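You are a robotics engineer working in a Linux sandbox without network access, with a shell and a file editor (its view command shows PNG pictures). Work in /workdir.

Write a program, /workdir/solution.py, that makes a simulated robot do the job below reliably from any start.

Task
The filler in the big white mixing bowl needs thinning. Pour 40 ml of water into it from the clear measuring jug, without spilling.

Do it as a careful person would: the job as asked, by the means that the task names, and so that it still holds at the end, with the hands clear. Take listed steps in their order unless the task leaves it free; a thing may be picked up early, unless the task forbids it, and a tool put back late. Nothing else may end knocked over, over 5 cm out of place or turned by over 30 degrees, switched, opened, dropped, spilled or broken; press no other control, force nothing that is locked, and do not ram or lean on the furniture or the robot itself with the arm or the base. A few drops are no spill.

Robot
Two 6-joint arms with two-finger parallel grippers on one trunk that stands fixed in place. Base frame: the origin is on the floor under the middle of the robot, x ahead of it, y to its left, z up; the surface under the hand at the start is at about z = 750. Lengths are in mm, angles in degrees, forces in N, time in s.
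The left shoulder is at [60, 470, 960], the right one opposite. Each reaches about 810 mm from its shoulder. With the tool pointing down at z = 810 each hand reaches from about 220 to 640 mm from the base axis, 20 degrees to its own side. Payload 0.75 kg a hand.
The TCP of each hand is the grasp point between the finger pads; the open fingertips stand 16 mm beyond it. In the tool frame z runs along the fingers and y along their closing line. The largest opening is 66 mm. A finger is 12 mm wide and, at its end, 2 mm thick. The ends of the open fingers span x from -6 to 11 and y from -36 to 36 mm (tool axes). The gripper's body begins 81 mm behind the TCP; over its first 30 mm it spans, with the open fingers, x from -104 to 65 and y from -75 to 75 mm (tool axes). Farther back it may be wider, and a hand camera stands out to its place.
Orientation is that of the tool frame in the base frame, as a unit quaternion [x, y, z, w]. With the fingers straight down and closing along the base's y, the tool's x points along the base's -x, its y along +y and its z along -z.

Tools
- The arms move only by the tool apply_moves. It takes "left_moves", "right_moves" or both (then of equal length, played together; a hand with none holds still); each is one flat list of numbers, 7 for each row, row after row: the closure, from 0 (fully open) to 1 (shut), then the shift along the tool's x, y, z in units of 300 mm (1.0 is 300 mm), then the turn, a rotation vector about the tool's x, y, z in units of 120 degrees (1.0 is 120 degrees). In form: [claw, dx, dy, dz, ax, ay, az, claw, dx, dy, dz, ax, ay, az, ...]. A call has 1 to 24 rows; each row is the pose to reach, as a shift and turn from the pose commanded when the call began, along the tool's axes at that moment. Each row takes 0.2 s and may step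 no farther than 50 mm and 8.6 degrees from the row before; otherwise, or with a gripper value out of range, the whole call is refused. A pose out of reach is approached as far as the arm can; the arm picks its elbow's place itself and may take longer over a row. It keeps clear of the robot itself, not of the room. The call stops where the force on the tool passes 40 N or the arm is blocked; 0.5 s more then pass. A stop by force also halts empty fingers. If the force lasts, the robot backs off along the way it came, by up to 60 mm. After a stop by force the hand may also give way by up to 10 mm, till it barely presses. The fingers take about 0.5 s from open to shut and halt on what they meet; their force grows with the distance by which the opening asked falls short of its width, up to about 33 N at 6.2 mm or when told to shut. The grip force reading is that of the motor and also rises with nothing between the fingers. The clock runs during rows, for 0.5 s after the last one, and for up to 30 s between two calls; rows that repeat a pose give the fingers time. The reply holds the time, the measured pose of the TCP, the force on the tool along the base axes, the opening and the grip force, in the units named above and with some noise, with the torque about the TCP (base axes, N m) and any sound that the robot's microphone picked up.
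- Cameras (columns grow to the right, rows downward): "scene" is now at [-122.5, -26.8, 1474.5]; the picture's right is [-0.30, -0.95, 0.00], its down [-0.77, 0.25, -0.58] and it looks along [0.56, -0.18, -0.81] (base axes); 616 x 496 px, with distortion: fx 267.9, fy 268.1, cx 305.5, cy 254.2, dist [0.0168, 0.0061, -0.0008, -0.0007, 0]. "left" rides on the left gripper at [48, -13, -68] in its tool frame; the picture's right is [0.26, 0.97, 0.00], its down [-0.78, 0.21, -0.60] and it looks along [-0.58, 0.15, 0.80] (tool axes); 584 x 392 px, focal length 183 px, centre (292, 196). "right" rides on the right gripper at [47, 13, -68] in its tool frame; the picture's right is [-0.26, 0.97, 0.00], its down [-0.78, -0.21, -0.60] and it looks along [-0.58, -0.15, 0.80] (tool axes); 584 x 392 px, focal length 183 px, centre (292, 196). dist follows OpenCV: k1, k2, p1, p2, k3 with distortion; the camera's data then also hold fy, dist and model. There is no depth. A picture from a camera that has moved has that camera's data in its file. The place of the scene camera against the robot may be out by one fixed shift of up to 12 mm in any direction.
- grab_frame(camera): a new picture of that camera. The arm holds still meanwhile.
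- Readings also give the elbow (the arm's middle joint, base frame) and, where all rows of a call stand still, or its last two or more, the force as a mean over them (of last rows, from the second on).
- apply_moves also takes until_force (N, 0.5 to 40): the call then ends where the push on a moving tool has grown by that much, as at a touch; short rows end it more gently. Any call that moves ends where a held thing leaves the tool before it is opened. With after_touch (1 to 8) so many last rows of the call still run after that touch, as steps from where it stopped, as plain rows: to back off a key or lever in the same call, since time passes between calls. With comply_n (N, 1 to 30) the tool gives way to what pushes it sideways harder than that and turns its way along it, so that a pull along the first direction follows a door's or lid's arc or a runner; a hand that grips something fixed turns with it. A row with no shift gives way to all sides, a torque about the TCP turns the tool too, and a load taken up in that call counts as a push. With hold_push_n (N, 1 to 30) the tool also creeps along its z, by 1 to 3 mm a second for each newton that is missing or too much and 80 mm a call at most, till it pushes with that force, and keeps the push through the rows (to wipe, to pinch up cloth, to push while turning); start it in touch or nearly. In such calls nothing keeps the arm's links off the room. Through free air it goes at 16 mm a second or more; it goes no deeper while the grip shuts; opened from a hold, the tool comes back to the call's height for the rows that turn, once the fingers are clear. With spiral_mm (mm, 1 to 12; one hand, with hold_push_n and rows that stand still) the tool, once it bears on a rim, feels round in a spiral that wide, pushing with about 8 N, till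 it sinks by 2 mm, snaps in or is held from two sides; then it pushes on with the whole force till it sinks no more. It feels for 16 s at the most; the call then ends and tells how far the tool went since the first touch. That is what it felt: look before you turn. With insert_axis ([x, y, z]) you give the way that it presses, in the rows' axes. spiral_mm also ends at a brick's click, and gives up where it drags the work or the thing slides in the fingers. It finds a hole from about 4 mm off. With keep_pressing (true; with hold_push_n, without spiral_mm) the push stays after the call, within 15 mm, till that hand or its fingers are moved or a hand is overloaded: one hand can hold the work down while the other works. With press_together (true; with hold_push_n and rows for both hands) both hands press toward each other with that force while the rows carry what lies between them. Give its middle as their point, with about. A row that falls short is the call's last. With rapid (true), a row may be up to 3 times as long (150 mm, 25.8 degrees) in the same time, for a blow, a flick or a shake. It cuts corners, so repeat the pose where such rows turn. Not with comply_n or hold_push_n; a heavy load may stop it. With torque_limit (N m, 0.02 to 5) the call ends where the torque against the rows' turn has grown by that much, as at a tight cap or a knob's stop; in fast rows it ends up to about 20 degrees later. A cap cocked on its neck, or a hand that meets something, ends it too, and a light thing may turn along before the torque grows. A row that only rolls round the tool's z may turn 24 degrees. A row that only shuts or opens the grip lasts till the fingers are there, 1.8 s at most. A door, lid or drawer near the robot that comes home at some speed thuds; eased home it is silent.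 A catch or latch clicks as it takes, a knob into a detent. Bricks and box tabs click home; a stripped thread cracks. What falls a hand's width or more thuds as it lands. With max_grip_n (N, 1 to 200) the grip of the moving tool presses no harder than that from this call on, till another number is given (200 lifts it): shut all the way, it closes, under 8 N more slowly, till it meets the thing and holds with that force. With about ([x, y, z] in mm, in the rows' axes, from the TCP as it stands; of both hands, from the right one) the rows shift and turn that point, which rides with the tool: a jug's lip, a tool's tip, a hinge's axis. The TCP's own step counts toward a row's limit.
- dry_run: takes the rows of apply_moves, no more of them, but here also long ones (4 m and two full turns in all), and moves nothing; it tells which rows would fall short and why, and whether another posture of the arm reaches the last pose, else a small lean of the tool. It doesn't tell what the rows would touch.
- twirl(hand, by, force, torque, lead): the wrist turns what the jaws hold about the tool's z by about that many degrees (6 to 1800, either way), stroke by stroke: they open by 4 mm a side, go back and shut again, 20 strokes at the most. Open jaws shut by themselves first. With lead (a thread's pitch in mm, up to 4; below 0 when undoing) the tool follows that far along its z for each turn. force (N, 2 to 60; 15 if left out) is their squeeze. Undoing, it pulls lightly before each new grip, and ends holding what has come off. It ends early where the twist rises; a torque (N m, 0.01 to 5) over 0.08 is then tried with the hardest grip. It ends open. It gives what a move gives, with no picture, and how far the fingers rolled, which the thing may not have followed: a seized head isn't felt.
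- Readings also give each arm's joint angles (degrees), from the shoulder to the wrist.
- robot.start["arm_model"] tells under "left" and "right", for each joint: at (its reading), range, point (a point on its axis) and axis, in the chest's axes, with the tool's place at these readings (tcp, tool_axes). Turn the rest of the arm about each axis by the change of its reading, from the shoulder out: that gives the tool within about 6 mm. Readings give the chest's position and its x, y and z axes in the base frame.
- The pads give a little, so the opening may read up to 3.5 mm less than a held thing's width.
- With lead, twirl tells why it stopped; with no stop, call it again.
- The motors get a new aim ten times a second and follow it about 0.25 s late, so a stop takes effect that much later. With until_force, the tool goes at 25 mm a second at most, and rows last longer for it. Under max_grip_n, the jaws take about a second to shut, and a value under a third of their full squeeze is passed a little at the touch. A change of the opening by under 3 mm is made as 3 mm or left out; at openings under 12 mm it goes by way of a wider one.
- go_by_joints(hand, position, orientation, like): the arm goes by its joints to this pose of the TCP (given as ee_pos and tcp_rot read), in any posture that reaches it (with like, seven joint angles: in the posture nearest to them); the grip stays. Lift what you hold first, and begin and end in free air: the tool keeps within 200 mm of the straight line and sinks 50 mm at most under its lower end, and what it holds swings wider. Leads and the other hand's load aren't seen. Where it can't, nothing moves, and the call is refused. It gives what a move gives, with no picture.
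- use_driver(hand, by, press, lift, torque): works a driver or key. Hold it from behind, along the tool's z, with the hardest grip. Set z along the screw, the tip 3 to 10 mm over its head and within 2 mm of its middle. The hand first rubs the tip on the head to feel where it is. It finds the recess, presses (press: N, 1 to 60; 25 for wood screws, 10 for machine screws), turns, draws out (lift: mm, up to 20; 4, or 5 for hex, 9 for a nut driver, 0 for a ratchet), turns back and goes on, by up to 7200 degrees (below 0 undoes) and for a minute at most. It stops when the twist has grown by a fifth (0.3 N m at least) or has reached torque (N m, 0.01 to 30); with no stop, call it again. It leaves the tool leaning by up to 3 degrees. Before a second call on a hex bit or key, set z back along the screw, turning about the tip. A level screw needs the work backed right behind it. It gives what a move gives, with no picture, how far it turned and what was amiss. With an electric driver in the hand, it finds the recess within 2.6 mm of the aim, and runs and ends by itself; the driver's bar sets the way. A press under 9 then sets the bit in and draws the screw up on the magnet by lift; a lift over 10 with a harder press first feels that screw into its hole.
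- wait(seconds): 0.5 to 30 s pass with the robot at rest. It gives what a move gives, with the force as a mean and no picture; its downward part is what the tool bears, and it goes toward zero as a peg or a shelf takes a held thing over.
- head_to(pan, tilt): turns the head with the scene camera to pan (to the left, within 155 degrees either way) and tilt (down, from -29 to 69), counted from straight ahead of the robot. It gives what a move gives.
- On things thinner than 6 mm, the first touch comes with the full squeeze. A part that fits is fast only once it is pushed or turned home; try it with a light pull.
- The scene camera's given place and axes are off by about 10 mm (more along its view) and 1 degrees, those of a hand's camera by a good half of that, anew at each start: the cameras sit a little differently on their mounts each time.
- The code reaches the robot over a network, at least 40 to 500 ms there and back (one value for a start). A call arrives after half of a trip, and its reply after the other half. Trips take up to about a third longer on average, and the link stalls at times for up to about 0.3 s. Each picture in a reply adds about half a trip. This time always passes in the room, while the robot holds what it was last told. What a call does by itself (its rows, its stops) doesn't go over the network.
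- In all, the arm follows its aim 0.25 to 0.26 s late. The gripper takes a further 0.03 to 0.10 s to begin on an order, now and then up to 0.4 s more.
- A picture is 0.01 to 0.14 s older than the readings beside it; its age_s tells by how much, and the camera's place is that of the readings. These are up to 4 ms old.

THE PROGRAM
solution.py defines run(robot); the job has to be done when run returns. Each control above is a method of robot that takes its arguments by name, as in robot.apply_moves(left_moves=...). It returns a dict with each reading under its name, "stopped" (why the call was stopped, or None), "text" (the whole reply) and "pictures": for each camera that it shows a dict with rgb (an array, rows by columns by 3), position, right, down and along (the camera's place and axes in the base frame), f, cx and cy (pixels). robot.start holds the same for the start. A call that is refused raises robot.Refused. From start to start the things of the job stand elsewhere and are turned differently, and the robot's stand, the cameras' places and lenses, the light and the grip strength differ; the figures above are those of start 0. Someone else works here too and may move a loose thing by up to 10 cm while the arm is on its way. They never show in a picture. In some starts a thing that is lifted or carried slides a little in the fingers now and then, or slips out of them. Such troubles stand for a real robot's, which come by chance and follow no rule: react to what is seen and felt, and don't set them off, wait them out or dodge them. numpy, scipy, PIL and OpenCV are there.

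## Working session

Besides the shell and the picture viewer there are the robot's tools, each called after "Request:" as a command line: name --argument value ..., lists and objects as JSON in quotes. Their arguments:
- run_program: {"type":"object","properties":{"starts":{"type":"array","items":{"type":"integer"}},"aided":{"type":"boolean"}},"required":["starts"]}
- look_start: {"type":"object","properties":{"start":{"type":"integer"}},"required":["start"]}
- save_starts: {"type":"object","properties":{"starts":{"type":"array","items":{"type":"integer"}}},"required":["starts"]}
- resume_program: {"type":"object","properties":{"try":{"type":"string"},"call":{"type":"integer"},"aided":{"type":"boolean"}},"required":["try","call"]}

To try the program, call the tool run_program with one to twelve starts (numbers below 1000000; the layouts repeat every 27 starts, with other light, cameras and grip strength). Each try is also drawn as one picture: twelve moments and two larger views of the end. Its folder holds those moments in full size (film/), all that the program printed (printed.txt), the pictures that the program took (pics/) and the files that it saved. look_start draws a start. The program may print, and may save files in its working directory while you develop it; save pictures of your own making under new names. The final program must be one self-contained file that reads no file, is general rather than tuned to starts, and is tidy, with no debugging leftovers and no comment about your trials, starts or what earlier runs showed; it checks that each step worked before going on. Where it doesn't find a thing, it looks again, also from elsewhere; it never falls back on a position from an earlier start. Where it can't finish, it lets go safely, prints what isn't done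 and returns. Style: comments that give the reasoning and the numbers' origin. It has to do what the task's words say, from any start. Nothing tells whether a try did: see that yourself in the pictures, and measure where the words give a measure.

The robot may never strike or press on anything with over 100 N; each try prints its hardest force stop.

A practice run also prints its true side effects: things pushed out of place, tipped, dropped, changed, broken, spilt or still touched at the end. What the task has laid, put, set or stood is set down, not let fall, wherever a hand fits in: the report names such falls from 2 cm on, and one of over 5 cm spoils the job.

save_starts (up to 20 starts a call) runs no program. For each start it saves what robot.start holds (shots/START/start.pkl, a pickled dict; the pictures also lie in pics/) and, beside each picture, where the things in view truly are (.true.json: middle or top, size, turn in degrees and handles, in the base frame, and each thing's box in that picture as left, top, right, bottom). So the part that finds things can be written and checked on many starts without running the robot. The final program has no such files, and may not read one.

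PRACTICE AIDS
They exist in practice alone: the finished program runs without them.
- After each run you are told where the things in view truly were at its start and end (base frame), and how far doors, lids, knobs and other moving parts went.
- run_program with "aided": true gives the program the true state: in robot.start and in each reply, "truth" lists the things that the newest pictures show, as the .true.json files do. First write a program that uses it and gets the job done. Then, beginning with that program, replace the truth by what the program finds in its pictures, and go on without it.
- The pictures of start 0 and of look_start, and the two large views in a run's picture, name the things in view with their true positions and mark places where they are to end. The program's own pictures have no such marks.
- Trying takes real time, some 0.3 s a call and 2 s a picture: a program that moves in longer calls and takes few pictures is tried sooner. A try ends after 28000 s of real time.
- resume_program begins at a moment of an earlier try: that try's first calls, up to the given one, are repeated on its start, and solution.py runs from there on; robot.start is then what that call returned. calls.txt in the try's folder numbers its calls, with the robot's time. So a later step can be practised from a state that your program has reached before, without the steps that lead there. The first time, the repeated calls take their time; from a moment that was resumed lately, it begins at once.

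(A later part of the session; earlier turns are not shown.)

```bash
cd /workdir && cat dev/job.py
```

```text
WRIST = 199.8
SHOULDER = {"left": np.array([60.0, 470.0, 960.0]), "right": np.array([60.0, -470.0, 960.0])}
CAMERA = {"left": np.array([47.5, -12.7, -67.3]), "right": np.array([47.5, 12.6, -68.2])}
PARK = {"left": np.array([330.0, 380.0, 1090.0]), "right": np.array([330.0, -420.0, 1090.0])}
DOWN = np.diag([-1.0, 1.0, -1.0])
BAR = np.array([-93.5, 0.0, 86.0])
PLATFORM = 180.0, 833.0
UNDERSIDE = np.array([(11, -25, 0), (11, 25, 0), (25, -35, -40), (25, 35, -40), (68, -8, -80), (68, 34, -80), (38, -25, -140), (38, 25, -140), (38, -25, -182), (38, 25, -182), (28, 0, -230)])
Hold = namedtuple("Hold", "pitch yaw height depth opening")
ENTRY, SLOPING, FLAT = Hold(28, 0, 103, 13, 30), Hold(18, 12, 95, 30, 4.0), Hold(8, 12, 86, 34, 2.7)
SQUEEZE = 21
LIP = np.array([69.5, 0.0, 145.0])
RIM = 831.0
GRIPPED, SEATED, SAG = (0.3, 14), 4.0, 2.4
AMOUNT, NEAR = 40.0, 3.5


class Trouble(Exception):
    """A step did not work."""


class Blocked(Trouble):
    """A move was stopped."""


def frame(z, x):
    z = unit(z)
    x = unit(x - z * (x @ z))
    return np.column_stack([x, np.cross(z, x), z])


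def wrist(tcp, tool):
    return tcp - WRIST * tool[:, 2]


def jug_axes(spout, tilt=0.0):
    return turn(spout * UP) @ turn([0, tilt, 0])


def lean(axes):
    return np.degrees(np.arccos(np.clip(axes[2, 2], -1, 1)))


class Arm:
    def __init__(self, robot, side):
        self.robot, self.side, self.shoulder = robot, side, SHOULDER[side]
        self.claw, self.holds = 0.0, False
        self.note(robot.start)
        self.let_be()

    def note(self, reply):
        self.tcp = np.array(reply[self.side + "_ee_pos"], float)
        self.tool = Rotation.from_quat(reply[self.side + "_tcp_rot"]).as_matrix()
        self.opening = reply[self.side + "_gripper_width"]
        self.time = reply["time"]

    def let_be(self):
        self.aim_tcp, self.aim_tool = self.tcp, self.tool
        self.droop, self.twist = np.zeros(3), np.eye(3)

    def rest(self, seconds):
        self.note(self.robot.wait(seconds=seconds))

    def play(self, poses, **options):
        for first in range(0, len(poses), 24):
            rows = []
            for tcp, tool in poses[first:first + 24]:
                rows += [self.claw, *(tcp - self.aim_tcp) @ self.aim_tool / 300, *turn_vector(self.aim_tool.T @ tool) / 120]
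            reply = self.robot.apply_moves(**{self.side + "_moves": [float(v) for v in rows]}, **options)
            self.note(reply)
            self.aim_tcp, self.aim_tool = tcp, tool
            if reply["stopped"]:
                self.let_be()
            if self.holds and (self.opening < GRIPPED[0] or "left the tool" in (reply["stopped"] or "")):
                self.holds = False
                raise Trouble("the jug slipped out of the fingers")
            if reply["stopped"]:
                raise Blocked(f"the {self.side} arm was stopped ({reply['stopped']})")

    def glide(self, centre, tool, step, swing, hold=1, **options):
        start, change = wrist(self.aim_tcp, self.aim_tool), turn_vector(tool @ self.aim_tool.T)
        count = int(max(np.linalg.norm(centre - start) / step, np.linalg.norm(change) / swing)) + 1
        poses = []
        for part in np.linspace(0, 1, count + 1)[1:]:
            axes = turn(part * change) @ self.aim_tool
            poses.append((start + part * (centre - start) + WRIST * axes[:, 2], axes))
        self.play(poses + poses[-1:] * hold, **options)

    def go(self, tcp, tool, step=15, swing=3, rounds=2, within=4):
        centre = wrist(tcp, tool)
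        try:
            self.glide(centre + self.droop, self.twist @ tool, step, swing)
        except Blocked:
            self.glide(centre, tool, step / 3, swing / 3)
        for _ in range(rounds):
            if np.linalg.norm(tcp - self.tcp) < within and np.linalg.norm(turn_vector(tool @ self.tool.T)) < within / 4:
                break
            self.droop = self.droop + 0.8 * (centre - wrist(self.tcp, self.tool))
            self.twist = turn(0.8 * turn_vector(tool @ self.tool.T)) @ self.twist
            self.go(tcp, tool, 5, 1, rounds=0)

    def set_jaws(self, opening):
        self.claw = 1 - opening / 66
        self.play([(self.aim_tcp, self.aim_tool)] * 3, max_grip_n=SQUEEZE)

    def drawn_in(self, tcp, tool, reach=535):
        """The pose, shifted level toward the shoulder as far as is needed to keep the wrist within reach."""
        out = wrist(tcp, tool) - self.shoulder
        excess = np.hypot(*out[:2]) - np.sqrt(reach ** 2 - out[2] ** 2)
        return tcp - max(excess, 0) * level_dir(heading(out)), tool

    def reach(self, tcp, tool):
        return np.linalg.norm(wrist(tcp, tool) - self.shoulder)

    def viewpoint(self, target, bearing, elevation, distance, skew=0):
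        away = turn(bearing * UP) @ turn([0, -elevation, 0])[:, 0]
        tool = turn(-skew * UP) @ frame(-away, -UP) @ turn([0, 17, 0])
        return target + distance * away - tool @ CAMERA[self.side], tool

    def look_from(self, tcp, tool):
        self.go(*self.drawn_in(tcp, tool, 555), step=30, swing=6, rounds=0)

    def park(self):
        self.go(PARK[self.side], DOWN, step=30, swing=6, rounds=0)


GAUGE = [("side", "dark", 1), ("water1", "blue", 1), ("water1", "line", 0.5), ("water2", "blue", 0.5), ("water2", "line", 0.5), ("floor", "line", 0.5), ("floor", "tint", 0.5),
         ("base", "dark", 0.5), ("handle", "dark", 1), ("handle", "line", 0.5), ("ticks", "red", 0.7), ("figures", "red", 0.7)]
VIEWS = ((-4, 38, 270), (-18, 36, 214), (-18, 31, 207), (-4, 29, 205), (10, 31, 207), (6, 37, 215))
TICKS = 76


def volume(level):
    low, high = 47.84 + 10.03 * 3.67 / 145, 47.84 + 10.03 * level / 145
    return np.pi * (high ** 3 - low ** 3) / (3 * 10.03 / 145) / 1000


def capacity(tilt):
    z = np.linspace(3.67, 145, 200)
    r = 47.84 + 10.03 * z / 145
    c = np.clip(((z - 145) / np.tan(np.radians(tilt))[:, None] + 67) / r, -1, 1)
    return (r * r * (np.arccos(c) - c * np.sqrt(1 - c * c))).mean(1) * (145 - 3.67) / 1000


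TILTS = np.arange(85, 5, -0.25)
CAPACITY = capacity(TILTS)


def brim_tilt(water):
    return np.interp(water, CAPACITY, TILTS)


def planned_grip(side, kind):
    axes = frame(jug_axes(side * (90 - kind.yaw), kind.pitch)[:, 0], -UP)
    return np.array([BAR[0], 0, kind.height]) + kind.depth * axes[:, 2], axes


def hand_pose(grip, base, axes, back=0.0):
    tool = axes @ grip[1]
    return base + axes @ grip[0] - back * tool[:, 2], tool


def clears_platform(tcp, tool):
    points = tcp + UNDERSIDE @ tool.T
    return np.all((points[:, 0] > PLATFORM[0] + 15) | (points[:, 2] > PLATFORM[1] + 5))


class Job:
    def __init__(self, robot):
        self.robot, self.rng = robot, np.random.default_rng(0)
        self.left, self.right = Arm(robot, "left"), Arm(robot, "right")
        self.mount, self.level, self.origin = None, 32.0, None
        self.poured, self.dipped, self.near_jug = 0.0, False, False

    def picture(self, camera):
        data = self.robot.grab_frame(camera=camera)["pictures"][camera]
        if camera != "right":
            return Picture(data, gap=3 if camera == "scene" else 5)
        if self.mount is None:
            picture, arm = Picture(data), self.right
            self.mount = Fit(picture, Fingers(picture, arm.tcp, arm.tool, arm.opening), self.rng).state
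        return calibrated(data, self.mount)

    def spot_bowl(self, picture, middle, reach):
        place = scan(picture, lambda place: Bowl([*place, RIM], [5, 5, 1]), middle, reach)[0][1]
        start = np.r_[place, RIM]
        model = Bowl(start, np.full(3, 4.0))
        model.prior += np.outer(start - picture.eye, start - picture.eye) * 0.04 ** 2
        return Fit(picture, model, self.rng, widest=2)

    def survey(self, pan):
        self.left.park()
        self.right.park()
        self.robot.head_to(pan=pan, tilt=50)
        picture = self.room = self.picture("scene")
        seen = self.spot_bowl(picture, np.array([600.0, -80.0]), 300)
        if seen.merit < 40:
            return []
        self.bowl = seen.state
        places = []
        for _, place in scan(picture, lambda place: Jug(picture, np.r_[place, TABLE], np.eye(3), 35, np.ones(9), ABOVE), np.array([400.0, -50.0]), 300):
            if 220 < place[0] < 620 and all(np.linalg.norm(place - other) > 130 for other in places + [self.bowl[:2]]):
                places.append(place)
        picture.maps.clear()
        return places[:2]

    def overview(self, place, bearings):
        self.right.claw = 0.0
        for bearing in bearings:
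            self.right.look_from(*self.right.viewpoint(np.r_[place[:2], TABLE + 70], bearing, 55, 290))
            picture = self.picture("right")
            guess = scan(picture, lambda place: Jug(picture, np.r_[place, TABLE], np.eye(3), self.level, np.ones(9), ABOVE), place, 120, blur=3)[0][1]
            body = Fit(picture, Jug(picture, np.r_[guess, TABLE], np.eye(3), self.level, [8, 8, 5, .3, .3, .1, 8, .05, .05], ABOVE, 2.0), self.rng, widest=6)
            if body.merit < 30:
                continue
            place, axes = body.model.pose(body.state)
            spread, angles = [2, 2, 2, .3, .3, 3, 2, .05, .05], np.arange(0, 360, 3)
            turned = [Jug(picture, place, axes @ jug_axes(a), body.state[6], spread, FACING) for a in angles]
            merits = np.array([score(picture, model, model.expected)[0] for model in turned])
            best = merits.argmax()
            if merits[best] < max(merits[np.abs(wrapped(angles - angles[best])) > 25].max() + 4, 10):
                continue
            seen = Fit(picture, Jug(picture, place, turned[best].axes, body.state[6], spread, ABOVE + FACING, 0.5), self.rng, widest=3)
            base, axes = seen.model.pose(seen.state)
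            self.place, self.spout = np.r_[base[:2], TABLE], heading(axes[:, 0])
            if self.origin is None:
                self.origin, self.level = self.place, seen.state[6]
            return True
        return False

    def locate(self):
        if self.origin is not None and self.overview(self.place, (285, 245, 205)):
            return
        for pan in (-4, -25, 15):
            if any(self.overview(place, (200, 240, 280)) for place in self.survey(pan)):
                return
        raise Trouble("the bowl and the standing jug were not found")

    def gauge_view(self, base, spout, aside, elevation, distance):
        return self.left.viewpoint(base + 33 * UP, spout + TICKS + aside, elevation, distance, 32)

    def suits(self, place, spout, slack):
        hand = hand_pose(planned_grip(1, FLAT), place, jug_axes(spout), 10)
        return (abs(spout - 40) < 24 and place[0] > 334 - slack and clears_platform(*hand)
                and 365 - slack / 2 < self.right.reach(*hand) < 490 + slack
                and self.left.reach(*self.gauge_view(place, spout, *VIEWS[2])) < 545 + slack)

    def plan_stand(self, grip):
        def darkest(place):
            ring = self.room.project(place + 75 * level_dir(np.arange(0, 360, 10)))
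            return np.percentile(sample(self.room.channels["table"], ring[None]), 8)

        steps = [np.array([x, y, 0]) for x in range(-200, 201, 20) for y in range(-200, 201, 20)]
        bare = np.percentile(self.room.channels["table"], 92) - 0.5
        for place in self.origin + sorted(steps, key=np.linalg.norm):
            if np.linalg.norm((place - self.bowl)[:2]) > 260 and darkest(place) > bare:
                for spout in (40, 32):
                    tcp, tool = hand_pose(grip, place, jug_axes(spout))
                    withdrawn = tcp - 35 * level_dir(heading(tool[:, 2])), tool
                    clear = np.linalg.norm((wrist(*hand_pose(planned_grip(1, FLAT), place, jug_axes(spout), 70)) - self.bowl)[:2]) > 175
                    if clear and self.suits(place, spout, 0) and self.right.reach(tcp, tool) < 510 and clears_platform(*withdrawn):
                        return place, spout
        raise Trouble("there is no free place within reach to stand the jug")

    def gauge(self):
        base, axes, level = self.place, jug_axes(self.spout), self.level
        spread, wobble, levels = [14, 14, 12, .3, .3, 4, 4, .05, .05], 3.0, []
        self.left.claw = 0.9
        for view in VIEWS:
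            self.left.look_from(*self.gauge_view(base, self.spout, *view))
            picture = self.picture("left")
            seen = Fit(picture, Jug(picture, base, axes, level, spread, GAUGE, wobble), self.rng, tries=2 if levels else 5)
            if seen.merit > 35:
                base, axes = seen.model.pose(seen.state)
                levels.append(seen.state[6])
                spread, wobble, level = [4, 4, 4, .5, .5, 1.5, 2, .05, .05], 1.0, np.median(levels)
            elif not levels:
                break
        self.left.look_from(*self.gauge_view(base, self.spout, -10, 45, 330))
        self.left.park()
        agreed = [other for other in levels if abs(other - level) < 0.6]
        if len(agreed) >= 4:
            self.level = np.mean(agreed)
            return volume(self.level)

    def measure(self):
        for _ in range(8):
            self.locate()
            if not self.suits(self.place, self.spout, 45):
                self.rearrange()
            elif water := self.gauge():
                return water
        raise Trouble("the water in the jug could not be measured")

    def rearrange(self):
        arm, axes = self.right, jug_axes(self.spout)
        side = 1 if axes[:, 1] @ (self.place + axes @ BAR - arm.shoulder) > 0 else -1
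        tcp, tool = hand_pose(planned_grip(side, SLOPING), self.place, axes, 10)
        bend = wrapped(heading(wrist(tcp, tool) - arm.shoulder) - heading(tool[:, 2]))
        if not clears_platform(tcp, tool):
            self.handle(side, ENTRY, lambda: self.shuffle(25, 0))
        elif arm.reach(tcp, tool) > 575 or abs(bend) < 30:
            self.handle(side, ENTRY, lambda: self.shuffle(0, 25 * side))
        else:
            self.handle(side, SLOPING, self.lift)

    def handle(self, side, kind, *steps):
        if kind is not ENTRY:
            self.stand = self.plan_stand(planned_grip(side, kind))
        try:
            self.take(side, kind)
            for step in steps:
                step()
        except Trouble as trouble:
            print(f"Starting over, since {trouble}.")
        self.put_away()

    def shuffle(self, ahead, degrees):
        base, axes = self.home
        self.place = self.place + [ahead, 0, 0]
        self.carry(base + [ahead, 0, 0], turn(degrees * UP) @ axes, step=6, swing=1.5, rounds=0)

    def spot_beside(self, picture, base, axes, spread, wobble, tries):
        return Fit(picture, Jug(picture, base, axes, self.level, [spread] * 3 + [.4, .4, min(spread / 3, 3), 2, .05, .05], BESIDE, wobble), self.rng, tries=tries)

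    def line_up(self, grip):
        arm, base, axes = self.right, self.place, jug_axes(self.spout)
        for _ in range(3):
            arm.go(*hand_pose(grip, base, axes, 125), step=14, swing=4, rounds=1, within=12)
            picture = self.picture("right")
            seen = self.spot_beside(picture, base, axes, 10, 2.5, 3)
            for _ in range(3):
                if seen.merit < 38:
                    wide = self.spot_beside(picture, base, axes, 25, 4, 3)
                    seen = max(seen, wide, self.spot_beside(picture, *wide.pose, 6, 2, 2), key=lambda fit: fit.merit)
            if seen.merit < 24:
                break
            shift, (base, axes) = np.linalg.norm(seen.pose[0] - base), seen.pose
            if seen.merit > 35 or shift < 15:
                for _ in range(3):
                    arm.go(*hand_pose(grip, base, axes, 55), step=14, swing=4, rounds=3, within=3)
                    seen = self.spot_beside(self.picture("right"), base, axes, 3, 0.7, 2)
                    base, axes = seen.pose
                    if seen.merit < 15 or np.linalg.norm(hand_pose(grip, base, axes, 55)[0] - arm.tcp) < 5:
                        break
                if seen.merit > 15:
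                    return base, axes
                break
        raise Trouble("the jug's handle is not where it was seen")

    def take(self, side, kind):
        arm, entry, grip = self.right, planned_grip(side, ENTRY), planned_grip(side, kind)
        arm.claw = 1 - 30 / 66
        tcp, tool = hand_pose(entry, self.place + 110 * UP, jug_axes(self.spout), 90)
        arm.go(*arm.drawn_in(tcp, tool @ turn([0, 35, 0]), 550), step=25, swing=6, rounds=0)
        self.near_jug = True
        base, axes = self.line_up(entry)
        arm.go(*hand_pose(entry, base, axes, 22), step=8, rounds=0)
        arm.go(*hand_pose(planned_grip(side, ENTRY._replace(yaw=kind.yaw)), base, axes), step=8, rounds=1)
        if kind is ENTRY:
            arm.set_jaws(0)
        else:
            arm.go(*hand_pose(grip, base, axes, 10), step=8, swing=2.5, rounds=2, within=4)
            for deeper in (5, 11, 17):
                arm.set_jaws(16)
                arm.go(*hand_pose(grip, base, axes, -deeper), step=5, rounds=2, within=2.5)
                arm.set_jaws(0)
                if arm.opening < kind.opening:
                    break
        if not GRIPPED[0] < arm.opening < GRIPPED[1]:
            raise Trouble("the fingers did not shut on the handle")
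        base = arm.tcp - axes @ grip[0]
        self.home, self.grip = (base, axes), (grip[0], axes.T @ arm.tool)

    def lift(self):
        arm, (base, axes) = self.right, self.home
        arm.holds = True
        self.carry(base + 30 * UP, axes, step=6, rounds=0)
        arm.go(*self.aloft(base, axes), step=15, rounds=0)

    def jug(self):
        axes = self.right.tool @ self.grip[1].T
        return self.right.tcp - axes @ self.grip[0], axes

    def carry(self, base, axes, **pace):
        self.right.go(*self.right.drawn_in(*hand_pose(self.grip, base, axes), 580), **pace)

    def aloft(self, base, axes):
        return self.right.drawn_in(*hand_pose(self.grip, base + 180 * UP, axes))

    def swing_over(self, *there):
        """Where the hand must pass from one side of the forearm to the other, it does so high and far out."""
        arm = self.right
        outward = [(wrist(*pose) - arm.shoulder) * [1, 1, 0] for pose in ((arm.tcp, arm.tool), there)]
        if np.cross(outward[0], arm.tool[:, 2])[2] * np.cross(outward[1], there[1][:, 2])[2] < 0:
            bearing = heading(outward[0] + outward[1])
            tool = jug_axes(bearing - heading(self.grip[1][:, 2])) @ self.grip[1]
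            arm.go(arm.shoulder + 450 * level_dir(bearing) + 245 * UP + WRIST * tool[:, 2], tool, step=20, swing=4, rounds=0)
        arm.go(*there, step=20, swing=4, rounds=0)

    def put_down(self):
        arm, (base, axes), (place, spout) = self.right, self.home, self.stand
        if self.tilt() > 25:
            arm.go(*self.pour_pose(12, 80), swing=4, rounds=0)
        grip_height = hand_pose(self.grip, base, axes)[0][2]
        axes = turn((spout - heading(axes[:, 0])) * UP) @ axes
        hanging = axes @ turn([0, -3, 0])
        base = np.r_[place[:2], base[2]] + (axes - hanging) @ BAR
        self.swing_over(*self.aloft(base, hanging))
        self.carry(base + 75 * UP, hanging, rounds=1, within=8)
        self.carry(base + 45 * UP, hanging, step=10, rounds=0)
        self.place = place
        for force in (7, 13, 13, 13):
            height = arm.tcp[2]
            with suppress(Blocked):
                arm.glide(wrist(arm.aim_tcp, arm.aim_tool) - (height - grip_height + 30) * UP, arm.aim_tool, 5, 3, 0, until_force=force)
            if arm.tcp[2] < grip_height + 8 or arm.tcp[2] > height - 3 and force > 7:
                break
        self.touched(arm.tcp[2] - grip_height)
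        arm.holds = False

    def touched(self, height):
        pass

    def put_away(self):
        arm = self.right
        for _ in range(3):
            if arm.holds:
                with suppress(Trouble):
                    self.put_down()
        if arm.holds:
            raise Trouble("the jug could not be set down")
        if self.near_jug:
            bearing = heading(arm.tool[:, 2])
            away, steep = -level_dir(bearing), frame(jug_axes(bearing, ENTRY.pitch)[:, 0], -UP)
            arm.set_jaws(16)
            arm.go(arm.tcp + 15 * away + 3 * UP, arm.tool, step=6, rounds=0)
            arm.set_jaws(30)
            arm.go(arm.tcp + 55 * away + 22 * UP, steep, step=10, rounds=0)
            arm.go(*arm.drawn_in(arm.tcp + 10 * away + 125 * UP, arm.tool), step=25, rounds=0)
            self.near_jug = False

    def pour_pose(self, tilt, rise=0.0):
        """The wrist stays where it brings the lip over the bowl at 65 degrees."""
        arm = self.right
        spout = heading(self.bowl - arm.shoulder) - 58
        axes = jug_axes(spout, 65)
        lip = np.r_[self.bowl[:2], RIM + 115 + rise] - 12 * level_dir(spout)
        tool = jug_axes(spout, tilt) @ self.grip[1]
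        centre = wrist(*hand_pose(self.grip, lip - axes @ LIP, axes))
        return arm.drawn_in(centre + WRIST * tool[:, 2], tool, np.clip(np.linalg.norm(centre - arm.shoulder) - 40, 535, 570))

    def tilt(self):
        return lean(self.jug()[1])

    def tip(self, angles):
        arm, axis = self.right, self.jug()[1][:, 1]
        tools = [turn(angle * axis) @ arm.aim_tool for angle in angles]
        arm.play([(wrist(arm.aim_tcp, arm.aim_tool) + WRIST * tool[:, 2], tool) for tool in tools])

    def over_bowl(self, tilt):
        arm = self.right
        self.swing_over(*self.pour_pose(15, 80))
        for _ in range(3):
            arm.go(*self.pour_pose(tilt, 95), rounds=1, within=12)
            seen = self.spot_bowl(self.picture("scene"), self.bowl, 120)
            if seen.merit < 35:
                break
            if np.linalg.norm((seen.state - self.bowl)[:2]) < 25:
                return
            self.bowl = seen.state
        raise Trouble("the bowl is not where it was seen")

    def lead(self):
        """How many degrees farther the jug is tilted than the arm's readings say."""
        arm = self.right
        if arm.opening > SEATED:
            raise Trouble("the handle does not lie deep in the fingers")
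        up, votes = plumb(self.picture("right"))
        if votes < 150:
            raise Trouble("too few upright edges are in view to tell the jug's tilt")
        return np.degrees(np.arccos(up @ arm.tool @ planned_grip(1, FLAT)[1][2])) + SAG - self.tilt()

    def pour(self, water, excess):
        arm, brim = self.right, brim_tilt(water)
        if arm.opening > SEATED:
            raise Trouble("the handle does not lie deep in the fingers")
        self.over_bowl(brim - 32)
        leads = [self.lead()]
        arm.go(*self.pour_pose(brim - 18 - leads[0]), step=10, swing=1.5, rounds=0)
        for short in (9, 3):
            leads.append(self.lead())
            missing = max(brim - short - max(leads[-2:]) - self.tilt(), 1)
            self.tip([*ramp(0, missing, 1), missing])
        leads.append(self.lead())
        agreed = [lead for lead in leads if abs(lead - leads[-1]) < 0.6]
        if len(agreed) < 3:
            raise Trouble("the pictures disagree about the jug's tilt")
        base, axes = self.jug()
        if np.linalg.norm((base + axes @ LIP - self.bowl)[:2]) > 70:
            raise Trouble("the spout does not reach far enough over the bowl")
        peak = brim + excess - np.mean(agreed) - self.tilt()
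        self.dipped = True
        self.tip([*np.arange(peak, 0, -1.0)[::-1], *[peak] * 4, *np.arange(peak - 4, -9, -3)])
        self.after(water, excess, peak, leads)

    def after(self, *what):
        pass

    def do(self):
        water, error = self.measure(), 0.0
        for _ in range(ROUNDS):
            excess, self.dipped = excess_for(self.want() / water) - error, False
            self.handle(1, FLAT, self.lift, lambda: self.pour(water, excess))
            before, water = water, self.measure()
            if self.dipped:
                self.poured += before - water
                error = 0.6 * (excess_for(1 - water / before) - excess)
            if self.enough():
                return
        raise Trouble("too many dips fell short")

    def want(self):
        return AMOUNT - self.poured - 1

    def enough(self):
        return self.poured > AMOUNT - NEAR

    def finish(self):
        self.put_away()
        self.left.park()
        self.right.park()


ROUNDS = 8


def excess_for(share):
    return np.interp(share, [0, 0.02, 0.055, 0.11, 0.165, 0.28], [2.0, 3.1, 4.4, 5.6, 6.5, 8.4])


def ramp(start, end, step):
    return np.linspace(start, end, int(abs(end - start) / step) + 2)[1:]


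def wrapped(degrees):
    return (degrees + 180) % 360 - 180
```

```bash
cd /workdir && cat dev/vis.py
```

```text
from collections import namedtuple
from contextlib import suppress

import cv2
import numpy as np
from scipy.spatial.transform import Rotation

cv2.setNumThreads(1)

UP = np.array([0.0, 0.0, 1.0])
TABLE = 750.0


def unit(v):
    v = np.asarray(v, float)
    return v / np.linalg.norm(v, axis=-1, keepdims=True)


def level_dir(degrees):
    a = np.radians(degrees)
    return np.stack([np.cos(a), np.sin(a), 0 * a], -1)


def heading(v):
    return np.degrees(np.arctan2(v[1], v[0]))


def turn(vector):
    """Rotation matrix (or matrices) of a rotation vector in degrees."""
    return Rotation.from_rotvec(vector, degrees=True).as_matrix()


def turn_vector(matrix):
    return Rotation.from_matrix(matrix).as_rotvec(degrees=True)


def smooth(image, sigma):
    return cv2.GaussianBlur(image, (0, 0), sigma) if sigma else image


def sample(image, uv):
    return cv2.remap(image, uv.astype(np.float32), None, cv2.INTER_LINEAR, borderValue=0)


def coarseness(blur):
    return 4 if blur >= 4 else 2 if blur >= 2 else 1


# name: (channel, slope per pixel that counts half, does the sign matter)
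CUES = {"finger": ("plain", 0.03, True), "dark": ("table", 0.012, True), "line": ("light", 0.015, False),
        "blue": ("blue", 0.005, True), "bright": ("light", 0.015, True), "tint": ("blue", 0.005, False), "red": ("red", 0.05, True)}


class Picture:
    def __init__(self, data, gap=5):
        left, _, right = np.linalg.svd([data["right"], data["down"], data["along"]])
        self.axes = left @ right
        self.eye = np.array(data["position"], float)
        self.focal = np.array([data["f"], data.get("fy", data["f"])])
        self.centre = np.array([data["cx"], data["cy"]]) - 0.5
        self.dist = data.get("dist", [0, 0])[:2]
        self.rgb = data["rgb"]
        red, green, blue = cv2.split(np.log(smooth(data["rgb"].astype(np.float32), 0.7) + 10))
        light = (red + green + blue) / 3
        disc = cv2.getStructuringElement(cv2.MORPH_ELLIPSE, (gap, gap))
        table = cv2.morphologyEx(light, cv2.MORPH_CLOSE, disc)
        redness = red - green
        self.lit = cv2.erode((table > np.percentile(table, 92) - 0.75).astype(np.float32), np.ones((gap, gap)))
        self.channels = {"plain": np.exp(light - np.percentile(light, 92)), "light": light, "table": table, "blue": smooth(green - blue, 0.7),
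                         "red": smooth(redness, 0.4) - cv2.morphologyEx(smooth(redness, 1.0), cv2.MORPH_OPEN, np.ones((7, 7)))}
        self.maps = {}

    def project(self, points):
        local = (points - self.eye) @ self.axes.T
        xy = local[..., :2] / np.maximum(local[..., 2:], 5)
        if any(self.dist):
            r2 = np.minimum((xy ** 2).sum(-1, keepdims=True), 3)
            xy = xy * (1 + self.dist[0] * r2 + self.dist[1] * r2 ** 2)
        return xy * self.focal + self.centre

    def slope(self, cue):
        if cue not in self.maps:
            channel = self.channels[CUES[cue][0]]
            if cue == "red":
                self.maps[cue] = channel - smooth(channel, 3)
            else:
                slope = np.dstack([cv2.Scharr(channel, -1, 1, 0), cv2.Scharr(channel, -1, 0, 1)]) / 32
                self.maps[cue] = slope * self.lit[..., None] if cue == "dark" else slope
        return self.maps[cue]

    def harmonics(self, cue, blur):
        if (cue, blur) not in self.maps:
            _, half, signed = CUES[cue]
            if blur:
                scale = 1 / coarseness(blur)
                maps = [(k, smooth(cv2.resize(m, None, fx=scale, fy=scale, interpolation=cv2.INTER_AREA), blur * scale) * max(1, blur))
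                        for k, m in self.harmonics(cue, 0)]
            elif cue == "red":
                red = self.channels["red"].clip(0) ** 2
                red = red / (cv2.dilate(red, np.ones((3, 3))) + half ** 2)
                maps = [(0, np.dstack([red - smooth(red, 8), 0 * red]))]
            else:
                slope = self.slope(cue)
                size = np.hypot(slope[..., 0], slope[..., 1])
                angle = np.arctan2(slope[..., 1], slope[..., 0])
                strength = size ** 2 / (cv2.dilate(size, np.ones((3, 3))) ** 2 + half ** 2)
                maps = [(k, np.dstack([np.cos(k * angle), np.sin(k * angle)]) * (w * strength)[..., None])
                        for k, w in zip((1, 3, 5) if signed else (2, 4, 6), (0.45, 0.35, 0.2))]
            self.maps[cue, blur] = maps
        return self.maps[cue, blur]


class Outline:
    """Short strokes: where they are, how they run, and what should be seen there."""

    def __init__(self):
        self.points, self.runs = np.zeros((0, 3)), np.zeros((0, 3))
        self.cues, self.parts, self.weights = np.zeros(0, "U8"), np.zeros(0, "U8"), np.zeros(0)

    def add(self, part, line, cue, weight=1.0):
        line = np.asarray(line, float)
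        n = len(line) - 1
        self.points = np.vstack([self.points, (line[1:] + line[:-1]) / 2])
        self.runs = np.vstack([self.runs, np.diff(line, axis=0)])
        self.cues = np.append(self.cues, [cue] * n)
        self.parts = np.append(self.parts, [part] * n)
        self.weights = np.append(self.weights, np.full(n, weight))


def normals(picture, model, state, outline):
    """Picture places of the strokes, and their unit normals toward the brighter (bluer) side."""
    uv = picture.project(model.place(state[None], outline, outline.points))[0]
    ahead = picture.project(model.place(state[None], outline, outline.points + 0.1 * outline.runs))[0]
    run = unit(ahead - uv + 1e-9)
    return uv, np.column_stack([-run[:, 1], run[:, 0]])


def support(picture, model, states, outline, blur, normal):
    """How well each stroke is borne out (-1 to 1), for each state."""
    uv = (picture.project(model.place(states, outline, outline.points)) + 0.5) / coarseness(blur) - 0.5
    angle = np.arctan2(normal[..., 1], normal[..., 0])
    result = np.zeros(uv.shape[:2])
    for cue in set(outline.cues):
        own = outline.cues == cue
        for k, image in picture.harmonics(cue, blur):
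            value = sample(image, uv[:, own])
            result[:, own] += value[..., 0] * np.cos(k * angle[..., own]) + value[..., 1] * np.sin(k * angle[..., own])
    return result


def score(picture, model, state, blur=0.7):
    outline = model.outline(picture, state)
    found = support(picture, model, state[None], outline, blur, normals(picture, model, state, outline)[1])[0]
    return float(found @ outline.weights), {str(part): round(float(found[outline.parts == part].mean()),2) for part in sorted(set(outline.parts))}


def search(picture, model, state, spread, rng, blurs=(4, 4, 4, 3, 3, 2, 2, 2, 1.3, 1.3, 1.3, 0.7, 0.7, 0.7), count=500):
    """Cross-entropy search: draw states, keep the best, draw again around those, on ever sharper maps."""
    weight = np.linalg.inv(model.prior)
    for blur in blurs:
        outline = model.outline(picture, state)
        states = rng.multivariate_normal(state, spread, count, method="cholesky")
        away = states - model.expected
        scores = support(picture, model, states, outline, blur, normals(picture, model, state, outline)[1]) @ outline.weights
        scores -= 0.5 * ((away @ weight) * away).sum(1)
        best = states[np.argsort(-scores)[:count // 12]]
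        spread = 0.3 * spread + 0.7 * (best - state).T @ (best - state) / len(best)
        state = best.mean(0)
    return state


def edge_offsets(picture, outline, uv, normal, reach):
    """Distance along each stroke's normal to the nearest fitting edge, and how clear that edge is (0 to 1)."""
    steps = np.arange(-3 * reach, 3 * reach + 0.1, 0.2)
    run = np.column_stack([normal[:, 1], -normal[:, 0]])
    offset, clear = np.zeros(len(uv)), np.zeros(len(uv))
    for cue in set(outline.cues):
        own = outline.cues == cue
        _, half, signed = CUES[cue]
        places = uv[own, None] + steps[:, None] * normal[own, None]
        value = np.mean([sample(picture.slope(cue), places + s * run[own, None]) for s in (-1.5, 0, 1.5)], 0)
        if cue != "red":
            across = (value * normal[own, None]).sum(-1)
            value = (across if signed else np.abs(across)) * across ** 2 / ((value ** 2).sum(-1) + 1e-12)
        strength = value.clip(0) / (np.abs(value) + half)
        peak = (value[:, 1:-1] > value[:, :-2]) & (value[:, 1:-1] >= value[:, 2:])
        merit = peak * strength[:, 1:-1] * np.exp(-0.5 * (steps[1:-1] / reach) ** 2)
        row, best = np.arange(own.sum()), merit.argmax(1) + 1
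        before, at, after = (value[row, best + k] for k in (-1, 0, 1))
        offset[own] = steps[best] + 0.1 * (after - before) / np.maximum(2 * at - before - after, 1e-9)
        clear[own] = (merit.max(1) > 0) * strength[row, best] ** 2
    return offset * (clear > 0), clear


def refine(picture, model, state, reaches=(2, 1.5, 1.2, 1, 1, 1)):
    """Robust least squares on the strokes' distances to the edges; gives the state and its covariance."""
    weight = np.linalg.inv(model.prior)
    nudge = 0.01 * np.sqrt(np.diag(model.prior))
    for reach in reaches:
        outline = model.outline(picture, state)
        uv, normal = normals(picture, model, state, outline)
        offset, clear = edge_offsets(picture, outline, uv, normal, reach)
        moved = picture.project(model.place(state + np.diag(nudge), outline, outline.points))
        jacobian = ((moved - uv) * normal).sum(-1).T / nudge
        change = np.zeros(len(state))
        for _ in range(4):
            miss = offset - jacobian @ change
            trust = outline.weights * clear / (1 + (miss / (0.5 * reach)) ** 2) ** 2 / 0.6 ** 2
            information = jacobian.T @ (trust[:, None] * jacobian) + weight
            change = np.linalg.solve(information, jacobian.T @ (trust * offset) - weight @ (state - model.expected))
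        state = state + change
    return state, np.linalg.inv(information)


# Outline of one open fingertip as the hand camera sees it, in the tool frame; the other is its mirror image.
FINGERTIP = np.array([(13.3, 44.6, -8), (9, 33, 15.6), (-1.5, 33, 15.6), (-8.5, 34.6, -8)])


class Fingers:
    """State: how far the camera truly sits from its stated place (3, camera axes) and how it is turned (3)."""

    def __init__(self, picture, tcp, tool, opening=66.0):
        self.picture, self.tcp, self.tool, self.opening = picture, tcp, tool, opening
        self.expected = np.zeros(6)
        self.prior = np.diag([4, 4, 9, 0.5, 0.5, 0.5]) ** 2

    def outline(self, picture, state):
        outline = Outline()
        for corners in (FINGERTIP.copy(), FINGERTIP[::-1] * [1, -1, 1]):
            corners[:, 1] -= np.sign(corners[:, 1]) * (66 - self.opening) / 2
            for start, end, pieces in zip(corners, corners[1:], (12, 4, 12)):
                outline.add("finger", np.linspace(start, end, pieces + 1) @ self.tool.T + self.tcp, "finger")
        return outline

    def place(self, states, outline, points):
        eye, axes = self.picture.eye, self.picture.axes
        local = (points - eye) @ axes.T - states[:, None, :3]
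        return local @ turn(states[:, 3:]) @ axes + eye


SH = dict(r0=49.35, r1=59.2, wall=2.15, floor=4.0, rb=47.3, rc=48.6, zc=0.4, sp=10.5, spw=24.5, a0=66.3, a1=83.9, b1=75.8,
          z1=20.5, z2=36.4, z3=51.9, z4=66.7, z5=80.8, z6=94.5, z7=107.7, z8=120.6, ha=5.6, hb=11.5, hp=2.55,
          hx0=-60., hz0=130.4, hx1=-72., hz1=130.8, hx2=-81.5, hz2=130., hx3=-91.5, hz3=123.5, hx4=-95., hz4=113., hx5=-94.3, hz5=100., hx6=-91.4, hz6=32., tail=25.3)
HEIGHT = 145.0
PIVOT = np.array([0, 0, 60.0])


def radius(z):
    return SH["r0"] + (SH["r1"] - SH["r0"]) * z / HEIGHT


def on_wall(angle, z, inset=0.0):
    angle, z = np.broadcast_arrays(angle, z)
    return level_dir(angle) * (radius(z) - inset)[:, None] + z[:, None] * UP


def spout(angle):
    w = np.clip(1 - np.abs((angle + 180) % 360 - 180) / SH["spw"], 0, 1)
    return SH["sp"] * w * w * (3 - 2 * w)


def resample(corners, pieces):
    corners = np.asarray(corners, float)
    return np.vstack([np.linspace(a, b, n, endpoint=False) for a, b, n in zip(corners, corners[1:], pieces)] + [corners[-1:]])


class Jug:
    """State: place of PIVOT (3), turn from the expected axes (3), water level on the axis, its slope in degrees (2)."""

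    def __init__(self, picture, base, axes, level, spread, looks, camera_turn=0.0):
        self.axes, self.looks = axes, looks
        self.expected = np.r_[base + axes @ PIVOT, 0, 0, 0, level, 0, 0]
        lever = np.zeros((9, 3))
        lever[:3] = np.cross(np.eye(3), self.expected[:3] - picture.eye).T * np.radians(1)
        lever[3:6] = np.eye(3)
        self.prior = np.diag(spread) ** 2 + camera_turn ** 2 * lever @ lever.T

    def pose(self, state):
        axes = turn(state[3:6]) @ self.axes
        return state[:3] - axes @ PIVOT, axes

    def place(self, states, outline, points):
        afloat = np.char.startswith(outline.parts, "water")
        local = np.repeat((points - PIVOT)[None], len(states), 0)
        local[:, afloat, 2] += states[:, 6:7] + np.tan(np.radians(states[:, 7:9])) @ points[afloat, :2].T
        return local @ (turn(states[:, 3:6]) @ self.axes).transpose(0, 2, 1) + states[:, None, :3]

    def outline(self, picture, state):
        base, axes = self.pose(state)
        eye = (picture.eye - base) @ axes
        facing = heading(eye)
        half = np.degrees(np.arccos(np.clip(radius(eye[2]) / np.hypot(*eye[:2]), -0.9, 0.95)))
        near = facing + np.linspace(-half, half, 25)
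        far = facing + np.linspace(half, 360 - half, 31)
        whole = np.r_[near, far[1:]]
        z = np.linspace(4, 140, 21)
        surface = state[6] + radius(state[6]) * level_dir(whole)[:, :2] @ np.tan(np.radians(state[7:9]))
        water = on_wall(whole, surface, SH["wall"]) * [1, 1, 0]
        rim = on_wall(whole, HEIGHT, -spout(whole))
        lines = {"side": [on_wall(facing + half, z), on_wall(facing - half, z[::-1])],
                 "water1": [water[:25]], "water2": [water[24:]],
                 "floor": [level_dir(near) * SH["rb"] + SH["floor"] * UP],
                 "base": [level_dir(near) * SH["rc"] + SH["zc"] * UP],
                 "rim1": [rim[:25][::-1]], "rim2": [rim[24:]]}
        beak = np.linspace(-24, 24, 9)
        lines["spout"] = [on_wall(beak, HEIGHT, -spout(beak))]
        path = resample([(SH[f"hx{i}"], 0, SH[f"hz{i}"]) for i in range(7)], (2, 2, 2, 2, 2, 10))
        run = unit(np.gradient(path, axis=0))
        out = np.cross(run, [0, 1, 0])
        side = unit(np.cross(run, eye - path))
        u, v, p = SH["ha"] * (side * out).sum(1), SH["hb"] * side[:, 1], SH["hp"]
        q = p / (p - 1)
        size = (np.abs(u) ** q + np.abs(v) ** q) ** (1 / q)
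        bulge = (SH["ha"] * np.sign(u) * np.abs(u / size) ** (q - 1))[:, None] * out
        bulge[:, 1] += SH["hb"] * np.sign(v) * np.abs(v / size) ** (q - 1)
        tip = path[-1] + run[-1] * (SH["hz6"] - SH["tail"])
        lines["handle"] = [path + bulge, (path - bulge)[::-1],
                           [path[-1] + bulge[-1], tip + 0.6 * bulge[-1], tip - 0.6 * bulge[-1], path[-1] - bulge[-1]]]
        marks = [SH[f"z{i}"] for i in range(1, 9)]
        lines["ticks"] = [on_wall(np.linspace(SH["a0"], SH["a1" if i % 2 else "b1"], 7 if i % 2 else 4), z) for i, z in enumerate(marks)]
        lines["figures"] = [on_wall(np.linspace(88, 104, 5), z) for z in marks[1::2]]
        outline = Outline()
        for part, cue, weight in self.looks:
            for line in lines[part]:
                outline.add(part, line, cue, weight)
        return outline


ABOVE = [("side", "dark", 1), ("water1", "dark", 0.7), ("water2", "dark", 1), ("base", "dark", 1), ("rim1", "dark", 0.5), ("rim2", "dark", 0.5)]
FACING = [("handle", "dark", 1), ("handle", "line", 0.5), ("spout", "line", 1), ("ticks", "red", 1), ("figures", "red", 2)]


def calibrated(data, mount):
    picture = Picture(data)
    picture.eye = picture.eye + mount[:3] @ picture.axes
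    picture.axes = turn(mount[3:]).T @ picture.axes
    return picture


BESIDE = [("side", "dark", 1), ("water1", "line", 0.5), ("water2", "line", 0.5), ("water1", "blue", 0.5), ("floor", "line", 0.5),
          ("handle", "dark", 1.5), ("handle", "line", 1), ("ticks", "red", 0.5), ("figures", "red", 0.5)]
HELD = [("side", "dark", 0.5), ("water1", "blue", 1), ("water2", "blue", 0.7), ("water2", "line", 0.3), ("floor", "line", 0.5), ("floor", "tint", 0.5),
        ("ticks", "red", 1)]


class Bowl:
    """State: the middle of the rim (3)."""

    def __init__(self, middle, spread):
        self.expected = np.array(middle, float)
        self.prior = np.diag(spread) ** 2

    def outline(self, picture, state):
        ring = level_dir(np.linspace(0, 360, 49))
        outline = Outline()
        for cue in ("bright", "blue"):
            outline.add("outer", BW[0] * ring[::-1] - BW[2] * UP, cue)
            outline.add("inner", BW[1] * ring, cue)
        return outline

    def place(self, states, outline, points):
        return points + states[:, None]


BW = [122.5, 107., 1.]


def scan(picture, standing, middle, reach, tile=60, blur=1.3):
    """Places on the table around middle, best first, where the model standing(place) fits the picture."""
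    def square(half, step):
        ticks = np.arange(-half, half + 1, step)
        return np.stack(np.meshgrid(ticks, ticks), -1).reshape(-1, 2)

    found, grid = [], square(tile / 2, 4)
    for place in middle[:2] + square(reach, tile):
        model = standing(place)
        outline = model.outline(picture, model.expected)
        states = np.tile(model.expected, (len(grid), 1))
        states[:, :2] += grid
        scores = support(picture, model, states, outline, blur, normals(picture, model, model.expected, outline)[1]) @ outline.weights
        found.append((scores.max(), tuple(states[scores.argmax(), :2])))
    return [(merit, np.array(place)) for merit, place in sorted(found, reverse=True)]


class Fit:
    """The best of a few searches for a model in a picture."""

    def __init__(self, picture, model, rng, widest=8, tries=2):
        blurs = [b for b in (8, 8, 6, 6, 4, 4, 4, 3, 3, 2, 2, 2, 1.3, 1.3, 1.3, 0.7, 0.7) if b <= widest]
        self.model, self.merit = model, -np.inf
        for _ in range(tries):
            state, spread = refine(picture, model, search(picture, model, model.expected, model.prior, rng, blurs))
            merit, parts = score(picture, model, state)
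            if merit > self.merit:
                self.state, self.spread, self.merit, self.parts = state, spread, merit, parts

    @property
    def pose(self):
        return self.model.pose(self.state)


def plumb(picture):
    """The true vertical, where the room's upright edges meet, and how many pixels of edge agree on it."""
    light = picture.channels["light"]
    low, high = np.percentile(light, [1, 99.5])
    grey = np.clip((light - low) / (high - low) * 255, 0, 255).astype(np.uint8)
    ends = cv2.createLineSegmentDetector(scale=1.0, quant=1.0).detect(grey)[0]
    ends = np.zeros((0, 2, 2)) if ends is None else ends.reshape(-1, 2, 2)
    length = np.linalg.norm(ends[:, 1] - ends[:, 0], axis=1)
    rays = unit(np.dstack([(ends - picture.centre) / picture.focal, np.ones((len(ends), 2))]) @ picture.axes)
    across = np.linalg.norm(unit(rays.sum(1))[:, :2], axis=1)
    planes = unit(np.cross(rays[:, 0], rays[:, 1]))
    upright = (length > 14) & (across > 0.5) & (np.abs(planes[:, 2]) < np.radians(20) * across)
    planes, length = planes[upright] / across[upright, None], length[upright]
    slopes, offsets, noise = planes[:, :2], np.degrees(planes[:, 2]), np.hypot(0.3, 12 / length)
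    ticks = np.arange(-18, 18.1, 0.4)
    leans = np.stack(np.meshgrid(ticks, ticks), -1).reshape(-1, 2)
    votes = np.exp(-0.5 * ((leans @ slopes.T + offsets) / noise) ** 2) @ np.minimum(length, 60)
    best = first = leans[(votes - 0.5 * (leans ** 2).sum(1)).argmax()]
    for _ in range(8):
        trust = 1 / noise ** 2 / (1 + ((slopes @ best + offsets) / noise / 1.5) ** 2) ** 2
        best = np.linalg.solve(slopes.T @ (trust[:, None] * slopes) + np.eye(2) / 9, first / 9 - slopes.T @ (trust * offsets))
    return unit([*np.radians(best), 1]), votes.max()
```

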